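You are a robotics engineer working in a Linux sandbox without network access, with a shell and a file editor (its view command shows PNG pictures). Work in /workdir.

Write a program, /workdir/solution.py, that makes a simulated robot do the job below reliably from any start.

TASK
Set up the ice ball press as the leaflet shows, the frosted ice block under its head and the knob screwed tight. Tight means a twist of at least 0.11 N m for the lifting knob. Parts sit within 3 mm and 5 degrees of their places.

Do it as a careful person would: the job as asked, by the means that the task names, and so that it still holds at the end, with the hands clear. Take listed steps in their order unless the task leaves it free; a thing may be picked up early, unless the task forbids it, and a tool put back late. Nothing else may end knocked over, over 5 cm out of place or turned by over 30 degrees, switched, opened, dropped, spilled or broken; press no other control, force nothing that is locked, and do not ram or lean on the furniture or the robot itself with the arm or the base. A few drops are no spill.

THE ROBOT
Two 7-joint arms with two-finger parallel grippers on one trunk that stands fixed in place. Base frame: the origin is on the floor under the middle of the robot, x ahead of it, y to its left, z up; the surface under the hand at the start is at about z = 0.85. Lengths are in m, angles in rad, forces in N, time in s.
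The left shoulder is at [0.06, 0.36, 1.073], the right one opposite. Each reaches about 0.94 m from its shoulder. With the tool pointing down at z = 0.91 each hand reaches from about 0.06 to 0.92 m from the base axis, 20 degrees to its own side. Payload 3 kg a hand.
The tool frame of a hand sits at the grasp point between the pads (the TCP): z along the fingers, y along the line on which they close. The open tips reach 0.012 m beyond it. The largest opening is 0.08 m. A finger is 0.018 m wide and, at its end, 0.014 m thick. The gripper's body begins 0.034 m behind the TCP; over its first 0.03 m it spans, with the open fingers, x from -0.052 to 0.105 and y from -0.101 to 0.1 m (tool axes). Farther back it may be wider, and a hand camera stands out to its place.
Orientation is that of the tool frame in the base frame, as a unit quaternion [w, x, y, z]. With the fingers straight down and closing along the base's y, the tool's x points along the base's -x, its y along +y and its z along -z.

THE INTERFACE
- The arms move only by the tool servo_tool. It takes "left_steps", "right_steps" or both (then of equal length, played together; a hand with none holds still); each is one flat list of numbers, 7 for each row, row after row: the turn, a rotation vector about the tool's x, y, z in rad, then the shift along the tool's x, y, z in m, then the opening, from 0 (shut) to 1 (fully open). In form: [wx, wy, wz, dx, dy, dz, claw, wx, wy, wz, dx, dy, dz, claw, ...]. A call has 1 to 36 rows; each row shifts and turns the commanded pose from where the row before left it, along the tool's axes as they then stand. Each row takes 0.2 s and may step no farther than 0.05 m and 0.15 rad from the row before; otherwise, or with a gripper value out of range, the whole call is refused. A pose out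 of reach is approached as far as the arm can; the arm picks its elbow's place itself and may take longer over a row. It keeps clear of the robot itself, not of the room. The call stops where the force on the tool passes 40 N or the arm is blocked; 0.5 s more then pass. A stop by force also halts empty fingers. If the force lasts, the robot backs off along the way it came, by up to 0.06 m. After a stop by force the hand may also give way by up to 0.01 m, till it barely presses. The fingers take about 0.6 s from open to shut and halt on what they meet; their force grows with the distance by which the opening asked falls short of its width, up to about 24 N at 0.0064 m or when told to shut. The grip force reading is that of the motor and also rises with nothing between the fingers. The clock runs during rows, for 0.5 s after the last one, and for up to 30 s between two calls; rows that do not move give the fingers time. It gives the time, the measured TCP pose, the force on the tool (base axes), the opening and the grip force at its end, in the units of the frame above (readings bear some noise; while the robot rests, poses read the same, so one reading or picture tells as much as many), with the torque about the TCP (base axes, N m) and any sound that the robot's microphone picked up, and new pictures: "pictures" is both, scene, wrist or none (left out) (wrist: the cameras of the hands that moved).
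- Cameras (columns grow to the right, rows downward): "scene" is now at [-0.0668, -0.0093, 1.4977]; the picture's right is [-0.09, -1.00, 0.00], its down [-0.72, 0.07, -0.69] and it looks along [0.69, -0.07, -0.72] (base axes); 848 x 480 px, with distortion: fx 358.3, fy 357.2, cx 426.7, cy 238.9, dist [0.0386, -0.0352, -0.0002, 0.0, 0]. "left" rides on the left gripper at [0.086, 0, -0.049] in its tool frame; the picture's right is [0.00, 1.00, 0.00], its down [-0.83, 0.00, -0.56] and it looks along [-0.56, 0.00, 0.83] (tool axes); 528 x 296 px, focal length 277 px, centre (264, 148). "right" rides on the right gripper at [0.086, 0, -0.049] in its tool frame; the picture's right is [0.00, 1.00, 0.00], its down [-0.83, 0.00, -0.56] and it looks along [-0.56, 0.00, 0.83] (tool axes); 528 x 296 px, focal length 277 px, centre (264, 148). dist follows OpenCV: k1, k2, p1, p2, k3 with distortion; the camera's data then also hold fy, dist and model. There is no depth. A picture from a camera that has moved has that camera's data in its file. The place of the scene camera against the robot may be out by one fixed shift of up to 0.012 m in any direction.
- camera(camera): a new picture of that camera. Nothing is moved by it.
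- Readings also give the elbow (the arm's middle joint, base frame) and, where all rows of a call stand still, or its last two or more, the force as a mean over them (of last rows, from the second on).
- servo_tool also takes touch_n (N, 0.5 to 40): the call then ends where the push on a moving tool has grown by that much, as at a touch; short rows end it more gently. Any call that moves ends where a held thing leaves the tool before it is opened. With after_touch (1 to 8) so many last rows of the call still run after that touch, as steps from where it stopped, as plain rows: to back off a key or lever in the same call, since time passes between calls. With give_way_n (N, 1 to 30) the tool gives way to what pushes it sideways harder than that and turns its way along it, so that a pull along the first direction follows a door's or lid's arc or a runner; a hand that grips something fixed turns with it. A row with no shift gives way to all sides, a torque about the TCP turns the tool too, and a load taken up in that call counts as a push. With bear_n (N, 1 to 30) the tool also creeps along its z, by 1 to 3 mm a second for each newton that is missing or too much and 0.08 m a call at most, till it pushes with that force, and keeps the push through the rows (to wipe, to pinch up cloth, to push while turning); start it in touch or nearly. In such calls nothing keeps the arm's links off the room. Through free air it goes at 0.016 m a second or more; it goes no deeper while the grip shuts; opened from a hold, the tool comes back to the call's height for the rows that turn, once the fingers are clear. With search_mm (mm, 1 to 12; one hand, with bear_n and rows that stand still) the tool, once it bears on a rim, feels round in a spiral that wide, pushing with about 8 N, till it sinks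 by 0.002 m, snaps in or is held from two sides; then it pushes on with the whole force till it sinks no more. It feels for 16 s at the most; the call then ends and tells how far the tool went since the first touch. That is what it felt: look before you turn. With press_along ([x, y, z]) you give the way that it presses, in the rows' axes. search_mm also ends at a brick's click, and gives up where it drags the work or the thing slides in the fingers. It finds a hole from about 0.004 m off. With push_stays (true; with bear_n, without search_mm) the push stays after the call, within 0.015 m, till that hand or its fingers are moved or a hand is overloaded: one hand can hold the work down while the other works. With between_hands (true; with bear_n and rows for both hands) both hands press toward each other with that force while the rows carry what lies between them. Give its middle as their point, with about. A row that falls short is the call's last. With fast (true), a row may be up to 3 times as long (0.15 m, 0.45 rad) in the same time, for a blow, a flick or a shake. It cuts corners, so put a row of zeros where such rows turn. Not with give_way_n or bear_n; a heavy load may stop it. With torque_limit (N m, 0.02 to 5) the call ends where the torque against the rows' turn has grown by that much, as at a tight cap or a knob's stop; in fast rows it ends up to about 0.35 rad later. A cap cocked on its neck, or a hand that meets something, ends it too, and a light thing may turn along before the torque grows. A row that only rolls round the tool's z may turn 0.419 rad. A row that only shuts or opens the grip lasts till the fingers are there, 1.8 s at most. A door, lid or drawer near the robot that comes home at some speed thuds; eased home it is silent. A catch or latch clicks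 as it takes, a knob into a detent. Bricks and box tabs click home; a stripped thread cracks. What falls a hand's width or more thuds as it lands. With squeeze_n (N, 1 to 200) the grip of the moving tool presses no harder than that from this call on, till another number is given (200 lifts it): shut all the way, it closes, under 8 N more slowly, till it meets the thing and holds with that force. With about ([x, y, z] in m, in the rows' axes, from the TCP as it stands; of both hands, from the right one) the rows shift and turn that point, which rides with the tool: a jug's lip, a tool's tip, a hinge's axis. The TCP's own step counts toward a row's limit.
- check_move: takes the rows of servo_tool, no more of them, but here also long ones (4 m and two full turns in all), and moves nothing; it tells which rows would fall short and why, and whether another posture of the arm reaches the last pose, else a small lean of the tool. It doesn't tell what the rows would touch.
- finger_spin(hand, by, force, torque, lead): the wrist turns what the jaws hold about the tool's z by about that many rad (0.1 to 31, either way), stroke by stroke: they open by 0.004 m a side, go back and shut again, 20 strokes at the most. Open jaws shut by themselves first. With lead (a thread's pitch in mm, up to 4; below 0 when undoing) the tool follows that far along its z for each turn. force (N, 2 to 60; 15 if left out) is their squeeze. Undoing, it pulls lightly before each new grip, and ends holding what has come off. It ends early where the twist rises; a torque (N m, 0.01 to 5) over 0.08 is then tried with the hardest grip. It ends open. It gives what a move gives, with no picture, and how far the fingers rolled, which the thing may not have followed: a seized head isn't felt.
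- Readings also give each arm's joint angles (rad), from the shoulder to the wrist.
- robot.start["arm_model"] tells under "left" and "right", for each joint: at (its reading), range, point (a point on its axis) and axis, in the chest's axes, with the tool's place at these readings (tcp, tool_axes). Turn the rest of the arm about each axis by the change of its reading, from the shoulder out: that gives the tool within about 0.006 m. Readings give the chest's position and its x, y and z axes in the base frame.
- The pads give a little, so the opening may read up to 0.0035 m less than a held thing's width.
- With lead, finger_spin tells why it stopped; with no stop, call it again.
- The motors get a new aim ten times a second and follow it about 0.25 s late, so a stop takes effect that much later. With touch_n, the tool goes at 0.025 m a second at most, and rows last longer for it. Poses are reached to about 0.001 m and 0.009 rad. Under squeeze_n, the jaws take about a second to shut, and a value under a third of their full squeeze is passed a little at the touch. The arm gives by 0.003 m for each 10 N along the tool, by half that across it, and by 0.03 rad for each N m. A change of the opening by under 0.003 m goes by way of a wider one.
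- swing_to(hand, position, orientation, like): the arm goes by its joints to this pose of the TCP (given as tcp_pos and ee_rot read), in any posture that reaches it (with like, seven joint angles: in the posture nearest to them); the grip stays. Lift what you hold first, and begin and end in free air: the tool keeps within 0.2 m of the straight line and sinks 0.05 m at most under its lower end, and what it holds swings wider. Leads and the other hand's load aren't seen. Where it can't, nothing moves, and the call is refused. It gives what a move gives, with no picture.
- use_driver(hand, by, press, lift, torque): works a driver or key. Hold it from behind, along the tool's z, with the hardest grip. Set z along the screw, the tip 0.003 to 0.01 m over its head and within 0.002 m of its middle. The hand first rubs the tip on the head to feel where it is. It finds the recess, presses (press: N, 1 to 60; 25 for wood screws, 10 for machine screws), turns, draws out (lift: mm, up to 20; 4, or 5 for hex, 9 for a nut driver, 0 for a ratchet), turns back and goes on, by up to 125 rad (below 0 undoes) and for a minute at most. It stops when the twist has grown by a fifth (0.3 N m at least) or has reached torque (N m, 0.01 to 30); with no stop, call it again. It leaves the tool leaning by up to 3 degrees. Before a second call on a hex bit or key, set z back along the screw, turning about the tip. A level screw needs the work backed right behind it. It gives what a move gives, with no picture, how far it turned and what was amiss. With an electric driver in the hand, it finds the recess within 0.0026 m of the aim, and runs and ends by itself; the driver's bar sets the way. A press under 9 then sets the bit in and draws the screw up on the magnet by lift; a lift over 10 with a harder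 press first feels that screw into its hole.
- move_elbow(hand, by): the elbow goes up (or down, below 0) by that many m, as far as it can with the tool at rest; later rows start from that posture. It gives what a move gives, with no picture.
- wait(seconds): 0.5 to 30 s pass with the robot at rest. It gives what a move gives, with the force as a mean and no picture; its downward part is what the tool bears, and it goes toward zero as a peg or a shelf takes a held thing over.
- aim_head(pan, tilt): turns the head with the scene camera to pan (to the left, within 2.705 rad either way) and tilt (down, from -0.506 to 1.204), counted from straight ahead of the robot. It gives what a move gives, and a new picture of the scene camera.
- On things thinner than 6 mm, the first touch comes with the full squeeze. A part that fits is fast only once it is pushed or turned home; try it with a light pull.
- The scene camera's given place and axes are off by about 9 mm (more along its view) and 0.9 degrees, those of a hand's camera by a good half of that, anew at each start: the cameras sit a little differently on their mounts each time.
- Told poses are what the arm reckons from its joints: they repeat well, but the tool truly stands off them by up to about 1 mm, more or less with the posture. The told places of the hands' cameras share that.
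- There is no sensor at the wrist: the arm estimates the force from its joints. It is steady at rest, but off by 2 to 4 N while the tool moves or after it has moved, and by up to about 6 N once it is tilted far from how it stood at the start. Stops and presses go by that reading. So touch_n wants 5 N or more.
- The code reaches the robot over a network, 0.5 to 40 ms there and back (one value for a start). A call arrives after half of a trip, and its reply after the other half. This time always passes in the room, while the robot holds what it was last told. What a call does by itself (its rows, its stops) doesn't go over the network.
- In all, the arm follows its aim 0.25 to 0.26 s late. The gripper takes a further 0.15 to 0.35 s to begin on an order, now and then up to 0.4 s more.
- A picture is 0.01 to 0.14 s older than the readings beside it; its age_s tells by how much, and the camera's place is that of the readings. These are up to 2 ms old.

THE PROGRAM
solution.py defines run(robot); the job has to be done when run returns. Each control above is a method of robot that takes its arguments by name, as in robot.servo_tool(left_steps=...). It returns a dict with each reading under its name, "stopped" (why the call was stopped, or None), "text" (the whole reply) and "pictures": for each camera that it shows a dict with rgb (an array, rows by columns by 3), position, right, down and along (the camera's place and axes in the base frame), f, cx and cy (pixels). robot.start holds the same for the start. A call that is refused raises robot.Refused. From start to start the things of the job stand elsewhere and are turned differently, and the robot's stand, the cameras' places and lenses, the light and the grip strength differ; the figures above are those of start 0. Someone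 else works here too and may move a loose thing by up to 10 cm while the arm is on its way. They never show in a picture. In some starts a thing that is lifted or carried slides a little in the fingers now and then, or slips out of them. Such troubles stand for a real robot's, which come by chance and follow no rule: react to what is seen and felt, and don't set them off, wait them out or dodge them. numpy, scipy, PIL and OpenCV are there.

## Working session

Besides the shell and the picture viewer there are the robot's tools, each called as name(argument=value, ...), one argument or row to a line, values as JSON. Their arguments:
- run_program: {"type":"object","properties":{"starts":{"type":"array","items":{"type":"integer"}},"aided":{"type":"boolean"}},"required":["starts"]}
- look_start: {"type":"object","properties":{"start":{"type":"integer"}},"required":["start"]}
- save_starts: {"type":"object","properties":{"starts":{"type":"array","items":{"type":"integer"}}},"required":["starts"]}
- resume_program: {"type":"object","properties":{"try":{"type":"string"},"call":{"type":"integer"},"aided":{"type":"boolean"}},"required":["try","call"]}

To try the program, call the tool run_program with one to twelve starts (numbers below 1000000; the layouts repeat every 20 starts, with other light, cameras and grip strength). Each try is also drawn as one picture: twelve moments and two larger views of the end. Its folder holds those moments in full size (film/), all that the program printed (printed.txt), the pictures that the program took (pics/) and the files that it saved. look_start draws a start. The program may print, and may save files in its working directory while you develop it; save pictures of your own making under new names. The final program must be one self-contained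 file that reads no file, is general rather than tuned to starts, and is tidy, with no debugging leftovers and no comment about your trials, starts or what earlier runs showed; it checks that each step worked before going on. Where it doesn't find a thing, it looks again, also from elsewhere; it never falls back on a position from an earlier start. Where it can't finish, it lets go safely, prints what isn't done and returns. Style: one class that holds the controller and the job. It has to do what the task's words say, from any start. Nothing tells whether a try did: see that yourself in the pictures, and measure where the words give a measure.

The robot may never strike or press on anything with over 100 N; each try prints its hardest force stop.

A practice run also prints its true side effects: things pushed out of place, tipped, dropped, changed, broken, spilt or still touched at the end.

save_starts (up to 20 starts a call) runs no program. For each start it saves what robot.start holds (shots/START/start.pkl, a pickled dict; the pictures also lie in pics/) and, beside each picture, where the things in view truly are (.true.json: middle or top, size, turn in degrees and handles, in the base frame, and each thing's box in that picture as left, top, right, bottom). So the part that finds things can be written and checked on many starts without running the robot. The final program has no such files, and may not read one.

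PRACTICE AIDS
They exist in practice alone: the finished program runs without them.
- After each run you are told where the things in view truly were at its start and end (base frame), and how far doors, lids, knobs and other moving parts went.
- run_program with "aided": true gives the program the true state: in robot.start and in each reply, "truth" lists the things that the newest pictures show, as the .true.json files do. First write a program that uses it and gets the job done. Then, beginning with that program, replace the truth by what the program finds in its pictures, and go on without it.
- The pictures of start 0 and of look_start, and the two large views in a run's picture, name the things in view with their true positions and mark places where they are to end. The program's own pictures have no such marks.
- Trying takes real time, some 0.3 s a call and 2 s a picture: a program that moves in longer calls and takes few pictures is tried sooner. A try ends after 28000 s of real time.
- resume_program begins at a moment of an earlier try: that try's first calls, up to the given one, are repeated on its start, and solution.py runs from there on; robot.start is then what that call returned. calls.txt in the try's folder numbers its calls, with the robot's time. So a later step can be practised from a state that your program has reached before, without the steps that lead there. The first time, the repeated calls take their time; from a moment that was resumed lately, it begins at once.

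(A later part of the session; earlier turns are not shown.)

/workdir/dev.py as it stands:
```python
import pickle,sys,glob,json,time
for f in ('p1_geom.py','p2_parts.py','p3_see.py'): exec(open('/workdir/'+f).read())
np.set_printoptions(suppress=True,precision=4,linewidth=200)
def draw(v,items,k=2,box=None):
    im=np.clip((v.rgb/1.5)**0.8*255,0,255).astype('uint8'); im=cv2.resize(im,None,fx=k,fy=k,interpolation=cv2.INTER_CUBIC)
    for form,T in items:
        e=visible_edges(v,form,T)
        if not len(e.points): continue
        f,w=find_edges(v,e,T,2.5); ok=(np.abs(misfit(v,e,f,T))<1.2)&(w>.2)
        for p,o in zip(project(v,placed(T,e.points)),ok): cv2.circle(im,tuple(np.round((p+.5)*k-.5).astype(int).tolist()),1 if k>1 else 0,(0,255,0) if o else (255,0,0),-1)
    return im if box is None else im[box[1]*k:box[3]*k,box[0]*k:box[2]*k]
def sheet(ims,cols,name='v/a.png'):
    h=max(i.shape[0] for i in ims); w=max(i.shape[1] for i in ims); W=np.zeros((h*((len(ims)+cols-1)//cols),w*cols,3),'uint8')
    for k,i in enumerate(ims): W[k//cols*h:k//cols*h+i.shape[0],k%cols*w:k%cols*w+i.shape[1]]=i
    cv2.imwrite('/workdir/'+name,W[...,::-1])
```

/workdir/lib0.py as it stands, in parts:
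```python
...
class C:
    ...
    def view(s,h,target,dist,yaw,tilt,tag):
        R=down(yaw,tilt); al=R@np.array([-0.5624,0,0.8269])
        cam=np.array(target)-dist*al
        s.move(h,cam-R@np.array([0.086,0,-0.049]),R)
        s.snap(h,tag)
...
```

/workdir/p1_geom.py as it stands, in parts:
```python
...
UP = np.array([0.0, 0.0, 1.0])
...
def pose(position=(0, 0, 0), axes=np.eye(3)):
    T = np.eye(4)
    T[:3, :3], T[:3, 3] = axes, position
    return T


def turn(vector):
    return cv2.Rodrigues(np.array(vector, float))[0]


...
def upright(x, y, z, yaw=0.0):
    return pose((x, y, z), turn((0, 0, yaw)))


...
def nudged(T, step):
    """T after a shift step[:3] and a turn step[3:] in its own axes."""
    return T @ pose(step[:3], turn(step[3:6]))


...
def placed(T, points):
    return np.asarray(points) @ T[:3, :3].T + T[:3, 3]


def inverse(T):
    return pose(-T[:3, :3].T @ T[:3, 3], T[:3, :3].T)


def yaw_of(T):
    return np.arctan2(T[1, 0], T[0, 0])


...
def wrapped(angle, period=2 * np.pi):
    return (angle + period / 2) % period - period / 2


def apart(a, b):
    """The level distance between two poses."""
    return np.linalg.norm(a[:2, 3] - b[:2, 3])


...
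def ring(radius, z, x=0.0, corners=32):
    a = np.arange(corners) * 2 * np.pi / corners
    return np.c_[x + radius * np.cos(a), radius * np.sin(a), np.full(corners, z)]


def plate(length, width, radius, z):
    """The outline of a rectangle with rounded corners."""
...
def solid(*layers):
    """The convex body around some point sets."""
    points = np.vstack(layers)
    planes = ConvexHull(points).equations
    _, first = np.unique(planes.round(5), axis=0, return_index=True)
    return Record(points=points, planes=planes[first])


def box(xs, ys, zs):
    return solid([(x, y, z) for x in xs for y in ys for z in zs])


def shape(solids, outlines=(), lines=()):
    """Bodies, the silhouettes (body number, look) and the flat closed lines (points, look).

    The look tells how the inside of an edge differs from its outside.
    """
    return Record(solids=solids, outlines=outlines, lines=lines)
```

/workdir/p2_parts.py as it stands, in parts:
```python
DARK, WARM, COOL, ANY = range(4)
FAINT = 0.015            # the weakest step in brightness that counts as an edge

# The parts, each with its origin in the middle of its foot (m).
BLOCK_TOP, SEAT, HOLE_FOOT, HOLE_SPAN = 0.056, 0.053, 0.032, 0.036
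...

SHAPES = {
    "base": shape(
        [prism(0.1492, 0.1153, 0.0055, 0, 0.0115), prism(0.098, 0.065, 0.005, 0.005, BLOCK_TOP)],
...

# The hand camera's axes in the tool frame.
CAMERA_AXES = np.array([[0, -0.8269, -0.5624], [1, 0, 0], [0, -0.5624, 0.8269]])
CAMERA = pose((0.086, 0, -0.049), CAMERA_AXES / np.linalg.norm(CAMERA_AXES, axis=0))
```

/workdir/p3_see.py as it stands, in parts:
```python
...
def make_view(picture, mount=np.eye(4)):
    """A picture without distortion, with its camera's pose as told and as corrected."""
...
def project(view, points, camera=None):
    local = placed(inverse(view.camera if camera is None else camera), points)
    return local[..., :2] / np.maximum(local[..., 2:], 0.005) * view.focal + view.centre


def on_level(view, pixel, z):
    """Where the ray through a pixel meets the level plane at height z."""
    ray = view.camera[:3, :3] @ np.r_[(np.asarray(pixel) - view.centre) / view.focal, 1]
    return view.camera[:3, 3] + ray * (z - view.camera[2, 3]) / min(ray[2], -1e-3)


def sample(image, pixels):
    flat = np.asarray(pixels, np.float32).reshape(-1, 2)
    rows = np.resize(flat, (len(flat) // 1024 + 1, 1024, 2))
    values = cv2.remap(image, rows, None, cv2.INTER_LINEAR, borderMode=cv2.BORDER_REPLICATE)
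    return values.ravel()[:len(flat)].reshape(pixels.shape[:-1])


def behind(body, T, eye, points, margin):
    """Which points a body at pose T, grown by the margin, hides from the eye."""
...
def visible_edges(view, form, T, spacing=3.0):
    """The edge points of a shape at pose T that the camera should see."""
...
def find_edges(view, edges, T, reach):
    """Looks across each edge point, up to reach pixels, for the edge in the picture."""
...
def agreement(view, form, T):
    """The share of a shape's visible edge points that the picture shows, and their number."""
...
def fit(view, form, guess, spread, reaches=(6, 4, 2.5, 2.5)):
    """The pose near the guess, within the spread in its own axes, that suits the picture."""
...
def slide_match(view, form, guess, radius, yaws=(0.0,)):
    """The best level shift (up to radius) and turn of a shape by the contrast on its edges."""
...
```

```bash
cd /workdir
cat > t2.py <<'EOF'
exec(open('dev.py').read())
from scipy.optimize import minimize
L=pickle.load(open('runs/004_start0/log.pkl','rb'))
M={'left':nudged(np.eye(4),np.array([0.0015,0.0038,0.0012,-0.0008,0.0039,0.0013])),'right':nudged(np.eye(4),np.array([0.0049,0.0054,0.0052,-0.0084,-0.0101,0.0017]))}
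V=[make_view(L[i]['pic'],M[L[i]['hand']]) for i in (18,0,12,6)]
T=upright(.792,-.068,.85,np.radians(-86))
def rect(v,y0,lean,res=0.001):
    u,s=np.meshgrid(np.arange(-.23,.23,res),np.arange(.32,-.02,-res))
    P=np.dstack([u,y0+s*np.sin(lean),s*np.cos(lean)])
    px=project(v,placed(T,P)); ok=np.all((px>0)&(px<v.size-1),axis=2)&(px[...,1]<222)
    return sample(v.gray,px),ok
def cost(x):
    R=[rect(v,x[0],x[1],.002) for v in V]; c=0
    for a in range(4):
        for b in range(a):
            m=R[a][1]&R[b][1]; m[:15]=0; m[-12:]=0; m[:,:12]=0; m[:,-12:]=0
            if m.sum()>500: c-=np.corrcoef(R[a][0][m],R[b][0][m])[0,1]
    return c
best=min(((cost((y,l)),y,l) for y in np.arange(-.11,-.06,.005) for l in np.arange(.3,.7,.04)))
r=minimize(cost,best[1:],method='Nelder-Mead',options=dict(xatol=1e-4,fatol=1e-4)); print(r.x,r.fun)
sheet([np.dstack([np.clip(a*ok*170,0,255).astype('uint8')]*3) for a,ok in (rect(v,*r.x,.0007) for v in V[:2])],2)
EOF
python3 t2.py
```

```text
[-0.1007  0.5591] -5.489554160949163
```

View /workdir/v/a.png

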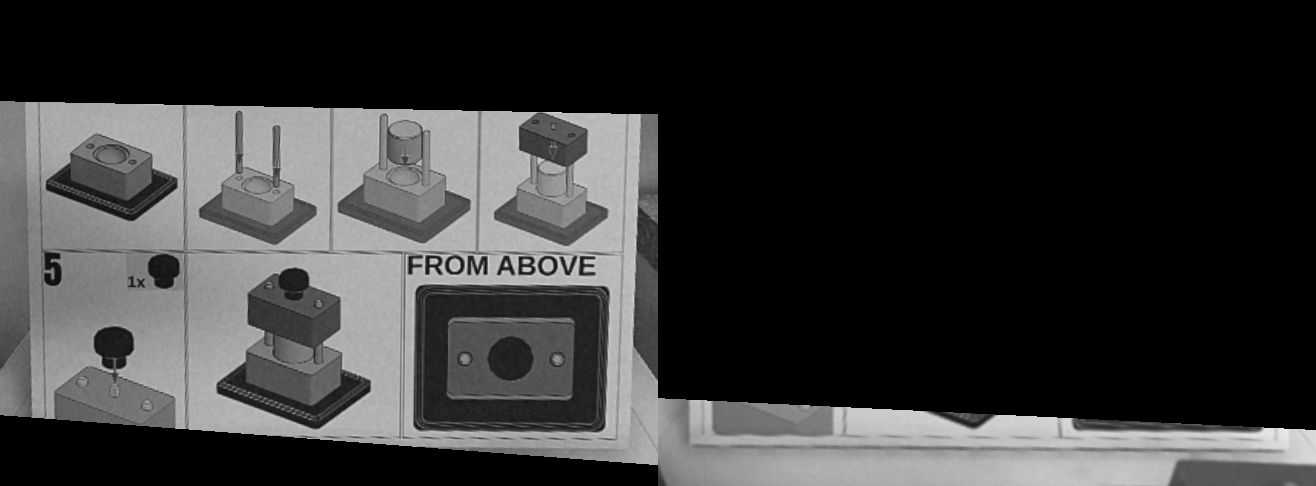

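```bash
cd /workdir; cat > t3.py <<'EOF'
exec(open('dev.py').read())
L=pickle.load(open('runs/004_start0/log.pkl','rb'))
M={'left':nudged(np.eye(4),np.array([0.0015,0.0038,0.0012,-0.0008,0.0039,0.0013])),'right':nudged(np.eye(4),np.array([0.0049,0.0054,0.0052,-0.0084,-0.0101,0.0017]))}
idx=(18,0,12,13,14,6,7,8,5)
V=[make_view(L[i]['pic'],M[L[i]['hand']]) for i in idx]
for v,i in zip(V,idx): v.covers=[(box((-.011,.011),(s*.04,s*.066),(-.034,.012)),pose(*L[i]['pose'])) for s in (1,-1)]
T=upright(.792,-.068,.85,np.radians(-86))
def form(d):
    y0,lean,z0,uc,sc,pw,ph,ow,oh,r,hs=d
    S=pose((0,y0,z0),turn((np.pi/2-lean,0,0)))
    on=lambda p,u,s:placed(S,p+(u,s,0))
    return shape([],[],[(on(plate(pw,ph,.005,0),uc,sc),DARK),(on(plate(ow,oh,.004,0),uc,sc),WARM),(on(ring(r,0),uc,sc),DARK),(on(plate(.42,hs,.001,0),0,hs/2),ANY)])
d=np.array([-.096,.54,.006,.127,.0625,.135,.103,.086,.052,.0158,.297])
from scipy.optimize import least_squares
for reach in (6,4,3,2.5,2.5):
    obs=[]
    for v in V:
        e=visible_edges(v,form(d),T); obs.append((e,*find_edges(v,e,T,reach)))
    def res(y):
        F=form(y-1); r=[]
        for v,(e,f,w) in zip(V,obs):
            lo=[project(v,placed(T,p)).astype('float32') for p,_ in F.lines]
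            r.append(np.array([cv2.pointPolygonTest(lo[k],tuple(map(float,p)),True) for k,p in zip(e.loops,f)])*np.sqrt(w))
        return np.concatenate(r)
    s=least_squares(res,d+1,loss='cauchy',f_scale=reach/5,diff_step=1e-4,max_nfev=8); d=s.x-1
print(d,np.degrees(d[1]),np.median(np.abs(s.fun)))
sheet([draw(v,[(form(d),T)],1) for v in V[:3]],3)
EOF
python3 t3.py
```

```text
[-0.0973  0.5447  0.0057  0.1268  0.0626  0.1339  0.1034  0.0872  0.0514  0.0156  0.295 ] 31.207181814543354 0.36587101813092515
```

View /workdir/v/a.png

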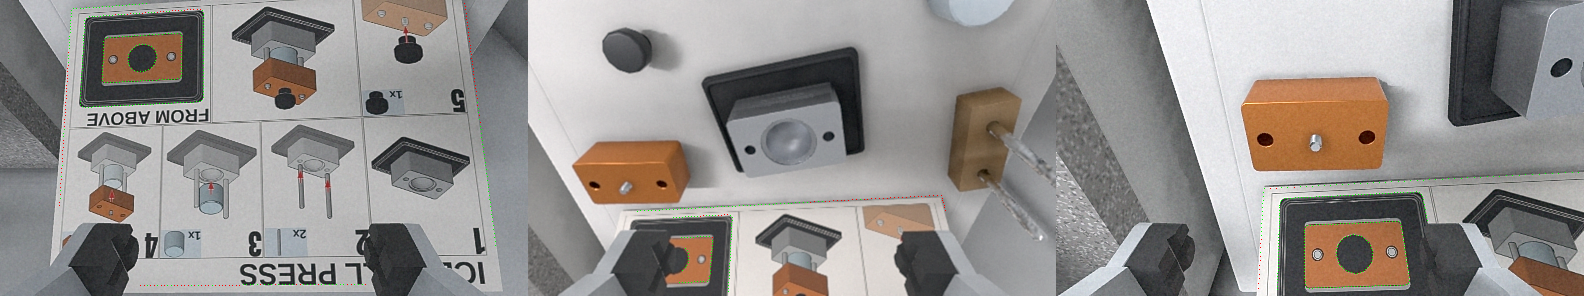

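```bash
cd /workdir; python3 - <<'EOF'
s=open('p2_parts.py').read()
s=s.replace('''SHAPES = {
''','''# The leaflet leans back from the middle of its lower edge; its view from above is a landmark.
SHEET = pose((0, 0, 0.0057), turn((np.pi / 2 - 0.545, 0, 0)))
PANEL = SHEET @ pose((0.1268, 0.0626, 0))

SHAPES = {
    "leaflet": shape(
        [solid(placed(SHEET, box((-0.212, 0.212), (-0.004, 0.305), (-0.006, -0.0006)).points))], [],
        [(placed(PANEL, plate(0.134, 0.1034, 0.005, 0)), DARK),
         (placed(PANEL, plate(0.0872, 0.0514, 0.004, 0)), WARM),
         (placed(PANEL, ring(0.0156, 0)), DARK)]),
''')
open('p2_parts.py','w').write(s)
EOF
cat >> dev.py <<'EOF'
NAMES={'ice press base':'base','guide rod':'rod','frosted ice block':'ice','press head':'head','lifting knob':'knob','rod holder':'holder','leaflet':'leaflet'}
def truth_poses(things):
    out=[]
    for t in things:
        n=NAMES.get(t['name'])
        if n:
            T=upright(*t['centre'][:2],t['centre'][2]-t['size'][2]/2,np.radians(t['yaw']))
            if n=='leaflet': T=upright(*t['centre'][:2],.85,np.radians(t['yaw']))@pose((0,-.097,0))
            if n=='knob': T=T@upright(0,0,0,np.pi/12)
            if n=='holder': T=T@upright(0,0,0,np.pi/2)
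            out.append((n,T))
    return out
def shot(s,c):
    d=pickle.load(open(f'/workdir/shots/{s}/start.pkl','rb'))
    return make_view(d['pictures'][c]),truth_poses(json.load(open(f'/workdir/shots/{s}/pics/000_{c}.true.json'))['things'])
EOF
cat > t4.py <<'EOF'
exec(open('dev.py').read())
S={}
for s in range(20):
  for c in ('scene','left','right'):
    v,tr=shot(s,c)
    for n,T in tr:
        if n=='rod': continue
        F=SHAPES[n]; T=slide_match(v,F,T,0.035); T=fit(v,F,T,[.01,.01,0,0,0,.05],(3,2.5)); a,cnt=agreement(v,F,T)
        px=project(v,placed(T,F.solids[0].points if n!='leaflet' else F.lines[1][0]))
        if (px<5).any() or (px>v.size-5).any() or (c!='scene' and px[:,1].max()>222): continue
        m=np.zeros(v.gray.shape,'uint8'); cv2.fillConvexPoly(m,cv2.convexHull(px.round().astype('int32')),1)
        i=cv2.erode(m,np.ones((3,3)))>0; o=(cv2.dilate(m,np.ones((13,13)))-cv2.dilate(m,np.ones((5,5))))>0
        ci,co=np.median(v.rgb[i],0),np.median(v.rgb[o],0)
        S.setdefault((n,c=='scene'),[]).append([a,ci.mean(),co.mean(),(ci[0]-ci[2])/ci.mean(),(co[0]-co[2])/co.mean(),(ci[1]-ci[2])/(ci[0]-ci[2]+1e-6),np.percentile(v.gray[i],25)/co.mean()])
print('agree gin gout warm_in warm_out hue dark')
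for k in sorted(S):
    a=np.array(S[k]); print(k,len(a),' '.join('%.2f/%.2f/%.2f '%tuple(x) for x in np.percentile(a,[0,50,100],axis=0).T))
EOF
python3 t4.py
```

```text
agree gin gout warm_in warm_out hue dark
('base', False) 5 0.60/0.94/0.95  0.29/0.33/0.40  0.86/0.93/1.12  -0.09/-0.06/0.01  -0.01/-0.00/0.01  -0.69/0.53/0.68  0.18/0.21/0.22 
('base', True) 20 0.77/0.89/0.96  0.21/0.32/0.38  0.81/1.03/1.15  -0.17/-0.06/0.06  0.00/0.01/0.06  0.28/0.63/1.58  0.15/0.18/0.22 
('head', False) 4 0.65/1.00/1.00  0.51/0.58/0.69  1.04/1.10/1.21  1.11/1.19/1.19  -0.02/-0.01/-0.00  0.41/0.42/0.42  0.47/0.51/0.54 
('head', True) 20 0.85/0.97/1.00  0.48/0.53/0.57  0.87/1.16/1.30  1.16/1.20/1.28  0.00/0.02/0.03  0.39/0.40/0.42  0.40/0.42/0.59 
('holder', False) 8 0.84/0.87/0.98  0.52/0.62/0.68  0.74/0.89/1.03  0.49/0.54/0.60  0.01/0.03/0.07  0.50/0.52/0.54  0.57/0.60/0.65 
('holder', True) 20 0.74/0.93/1.00  0.46/0.55/0.62  0.76/0.93/1.03  0.51/0.57/0.61  0.01/0.02/0.04  0.50/0.53/0.55  0.49/0.53/0.60 
('ice', False) 7 0.82/0.97/0.99  1.00/1.23/1.26  0.76/0.96/1.09  -0.12/-0.12/-0.09  -0.03/-0.01/0.03  0.35/0.49/0.53  0.79/1.10/1.26 
('ice', True) 20 0.96/1.00/1.00  0.99/1.19/1.39  0.75/1.04/1.30  -0.13/-0.11/-0.09  -0.01/0.01/0.03  0.39/0.44/0.49  0.78/0.99/1.15 
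('knob', False) 9 0.97/1.00/1.00  0.22/0.30/0.41  0.86/1.12/1.20  -0.11/-0.07/-0.03  -0.01/0.02/0.03  0.47/0.69/1.32  0.20/0.24/0.30 
('knob', True) 20 1.00/1.00/1.00  0.21/0.28/0.31  0.78/1.12/1.32  -0.11/-0.07/-0.03  -0.00/0.02/0.03  0.40/0.74/1.53  0.20/0.22/0.30 
('leaflet', False) 17 0.53/0.98/1.00  0.43/0.59/0.63  0.16/0.24/0.27  0.98/1.03/1.10  -0.16/-0.08/-0.05  0.35/0.36/0.37  2.10/2.27/2.41 
('leaflet', True) 19 0.92/1.00/1.00  0.44/0.58/0.63  0.19/0.25/0.27  0.95/0.98/1.03  -0.08/-0.05/-0.01  0.35/0.36/0.38  2.03/2.17/2.27 
```

```bash
cd /workdir
cat > p4_find.py <<'EOF'

# ---------------------------------------------------------------- finding things

def colour_mask(view, name):
    """The pixels that have the colour of a thing."""
    gray, warm = (cv2.GaussianBlur(image, (0, 0), 0.8) for image in (view.gray, view.warm))
    ratio = warm / (gray + 0.01)
    if name in ("head", "leaflet"):
        return ratio > 0.78
    if name == "holder":
        return (ratio > 0.3) & (ratio < 0.78) & (gray > 0.2)
    if name == "ice":
        return (ratio < -0.055) & (gray > 0.6)
    return (gray < 0.5) & (ratio < 0.3)


def coloured_part(name):
    """The points that bound the part of a thing that has its colour."""
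    form = SHAPES[name]
    return form.lines[1][0] if name == "leaflet" else form.solids[0].points


def colour_share(view, name, T):
    """How much of the picture inside a thing's outline has the thing's colour."""
    inside = np.zeros(view.gray.shape, np.uint8)
    pixels = np.clip(project(view, placed(T, coloured_part(name))), -2000, 2000)
    cv2.fillConvexPoly(inside, cv2.convexHull(pixels.round().astype(np.int32)), 1)
    return colour_mask(view, name)[inside > 0].mean() if inside.any() else 0.0


def credit(view, name, T):
    """From 0 to 1, how well the picture shows the thing at pose T."""
    share, count = agreement(view, SHAPES[name], T)
    if count < 12 or (name != "rod" and colour_share(view, name, T) < 0.25):
        return 0.0
    return share


def resting_spread(name):
    """How freely a fit may shift and turn a thing that stands on the table."""
    if name == "head":
        return (0.01, 0.01, 0.002, 0.03, 0.03, 0.2)
    return (0.01, 0.01, 0.0005, 0, 0, 0 if name == "ice" else 0.2)


def refine(view, name, guess, radius, swing):
    """The pose of a standing thing within radius and swing of the guess, and its credit."""
    form, period = SHAPES[name], SYMMETRY[name]
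    swing = min(swing, period / 2)
    yaws = np.linspace(-swing, swing, 2 * int(np.ceil(swing / 0.13)) + 1)
    T = fit(view, form, slide_match(view, form, guess, radius, yaws), resting_spread(name))
    return T, credit(view, name, T)


def search(view, name, table, allowed):
    """The best match for a standing thing among the allowed patches of its colour, or None."""
    mask = cv2.morphologyEx(colour_mask(view, name).astype(np.uint8), cv2.MORPH_OPEN, np.ones((2, 2)))
    _, _, stats, centres = cv2.connectedComponentsWithStats(mask)
    part = coloured_part(name)
    middle = (part.min(0) + part.max(0)) / 2
    best = (GOOD, None)
    for area, centre in zip(stats[1:, cv2.CC_STAT_AREA], centres[1:]):
        if area < 20:
            continue
        T = pose(on_level(view, centre, table + middle[2]), turn((0, 0, -np.pi / 2))) @ pose(-middle)
        pixels = project(view, placed(T, part)).astype(np.float32)
        if not allowed(T) or not 0.2 < area / (cv2.contourArea(cv2.convexHull(pixels)) + 1) < 3:
            continue
        T, score = refine(view, name, T, 0.03, 0.3 if name == "leaflet" else np.pi)
        if score > best[0] and allowed(T):
            best = (score, T)
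    return best[1]


def within_reach(T):
    return 0.2 < T[0, 3] < 1.1 and abs(T[1, 3]) < 0.6


def before_leaflet(view, leaflet, T):
    """Whether a pose lies on the work surface, rather than among the leaflet's drawings."""
    x, y, _ = placed(inverse(leaflet), T[:3, 3])
    drawn = behind(SHAPES["leaflet"].solids[0], leaflet, view.camera[:3, 3],
                   T[None, :3, 3] + 0.015 * UP, 0.0)[0]
    return abs(x) < 0.35 and -0.42 < y < 0.2 and not drawn

EOF
python3 - <<'EOF'
s=open('p2_parts.py').read()
s=s.replace('''
# The hand camera's axes''','''SYMMETRY = {"leaflet": 2 * np.pi, "base": np.pi, "holder": np.pi, "head": np.pi,
            "knob": np.pi / 6, "ice": 0.0, "rod": 0.0}

# The hand camera's axes''')
s=s.replace("counts as an edge\n","counts as an edge\nGOOD = 0.62              # the share of a thing's edges that a picture has to bear out\n")
open('p2_parts.py','w').write(s)
s=open('dev.py').read().replace("'p3_see.py')","'p3_see.py','p4_find.py')"); open('dev.py','w').write(s)
EOF
cat > t5.py <<'EOF'
exec(open('dev.py').read())
for s in range(20):
    t=time.time(); v,tr=shot(s,'scene'); tr=dict(tr); o=[]
    L=search(v,'leaflet',.85,within_reach)
    for n in ('leaflet','base','holder','head','ice','knob'):
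        T=L if n=='leaflet' else search(v,n,.85,(lambda T:before_leaflet(v,L,T)) if L is not None else within_reach)
        if T is None: o.append(n+' NONE')
        elif n in tr: o.append('%s %.0f/%.0f/%.2f'%(n[:3],apart(T,tr[n])*1000,np.degrees(wrapped(yaw_of(T)-yaw_of(tr[n]),SYMMETRY[n] or 1e-9)),credit(v,n,T)))
    print(s,*o,'%.1fs'%(time.time()-t))
v,_=shot(0,'scene'); print([on_level(v,p,.91) for p in ((524,128),(597,292))],[on_level(v,p,.85) for p in ((503,151),(556,275),(312,295),(332,159))])
EOF
python3 t5.py
```

```text
0 lea 24/-2/1.00 bas 15/-0/0.87 hol 16/0/1.00 hea 19/-0/0.94 ice 13/-0/0.98 kno 15/2/1.00 0.4s
1 bas 24/-0/0.90 hol 21/1/0.77 hea 24/1/0.86 ice 26/0/1.00 kno 24/6/1.00 0.4s
2 lea 1/-0/1.00 bas 4/-0/0.85 hol 6/-1/0.95 hea 4/-0/1.00 ice 6/0/1.00 kno 5/13/1.00 0.4s
3 lea 1/-0/1.00 bas 5/1/0.91 hol 6/-0/0.93 hea 5/-0/1.00 ice 4/-0/1.00 kno 7/11/1.00 0.4s
4 lea 20/3/0.90 bas 6/-1/0.77 hol 2/-1/0.86 hea 3/-1/0.97 ice 5/0/1.00 kno 2/15/1.00 0.4s
5 lea 6/-0/1.00 bas 0/-1/0.90 hol 5/-2/0.85 hea 5/0/0.91 ice 5/-0/1.00 kno 5/3/1.00 0.3s
6 lea 22/-1/1.00 bas 12/1/0.86 hol 9/1/0.94 hea 17/1/0.98 ice 8/-0/0.96 kno 10/14/1.00 0.4s
7 lea 15/0/1.00 bas 16/-0/0.91 hol 17/0/0.74 hea 11/3/0.92 ice 16/-0/1.00 kno 15/13/1.00 0.4s
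8 lea 11/1/1.00 bas 10/-1/0.89 hol 11/-1/0.95 hea 6/0/1.00 ice 11/0/1.00 kno 8/2/1.00 0.4s
9 lea 28/0/1.00 bas 24/1/0.89 hol 24/2/0.96 hea 25/1/0.99 ice 21/-0/1.00 kno 22/1/1.00 0.4s
10 lea 20/-0/1.00 bas 12/1/0.88 hol 13/0/0.97 hea 13/-0/0.89 ice 11/0/1.00 kno 11/-7/1.00 0.4s
11 lea 29/3/0.99 bas 21/1/0.90 hol 22/2/0.91 hea 23/-1/0.99 ice 20/-0/1.00 kno 21/-7/1.00 0.5s
12 lea 37/-1/1.00 bas 26/-0/0.88 hol 26/-1/0.97 hea 28/0/1.00 ice 22/0/1.00 kno 24/9/1.00 0.4s
13 lea 11/-0/1.00 bas 14/0/0.96 hol 15/0/0.98 hea 13/0/0.99 ice 17/-0/0.98 kno 14/0/1.00 0.4s
14 lea 14/-0/1.00 bas 11/-1/0.93 hol 13/-1/0.91 hea 11/-0/1.00 ice 14/0/0.98 kno 15/-2/1.00 0.5s
15 lea 15/1/1.00 bas 14/-0/0.91 hol 14/-2/0.90 hea 12/0/1.00 ice 14/-0/1.00 kno 14/4/1.00 0.4s
16 lea 16/0/1.00 bas 15/-0/0.87 hol 16/1/0.94 hea 15/-1/0.97 ice 14/-0/0.98 kno 15/13/1.00 0.4s
17 lea 41/0/1.00 bas 31/1/0.85 hol 32/-0/0.92 hea 35/0/1.00 ice 27/0/1.00 kno 29/2/1.00 0.4s
18 lea 26/0/1.00 bas 16/0/0.90 hol 20/1/0.90 hea 19/1/0.97 ice 16/-0/0.98 kno 20/-14/1.00 0.5s
19 lea 14/-1/1.00 bas 14/-1/0.93 hol 17/0/1.00 hea 11/-0/0.93 ice 11/0/1.00 kno 10/6/1.00 0.3s
[array([ 0.9646, -0.4262,  0.91  ]), array([ 0.3172, -0.3873,  0.91  ])] [array([ 0.9297, -0.3576,  0.85  ]), array([ 0.4109, -0.3527,  0.85  ]), array([0.4075, 0.1955, 0.85  ]), array([0.9356, 0.1979, 0.85  ])]
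```

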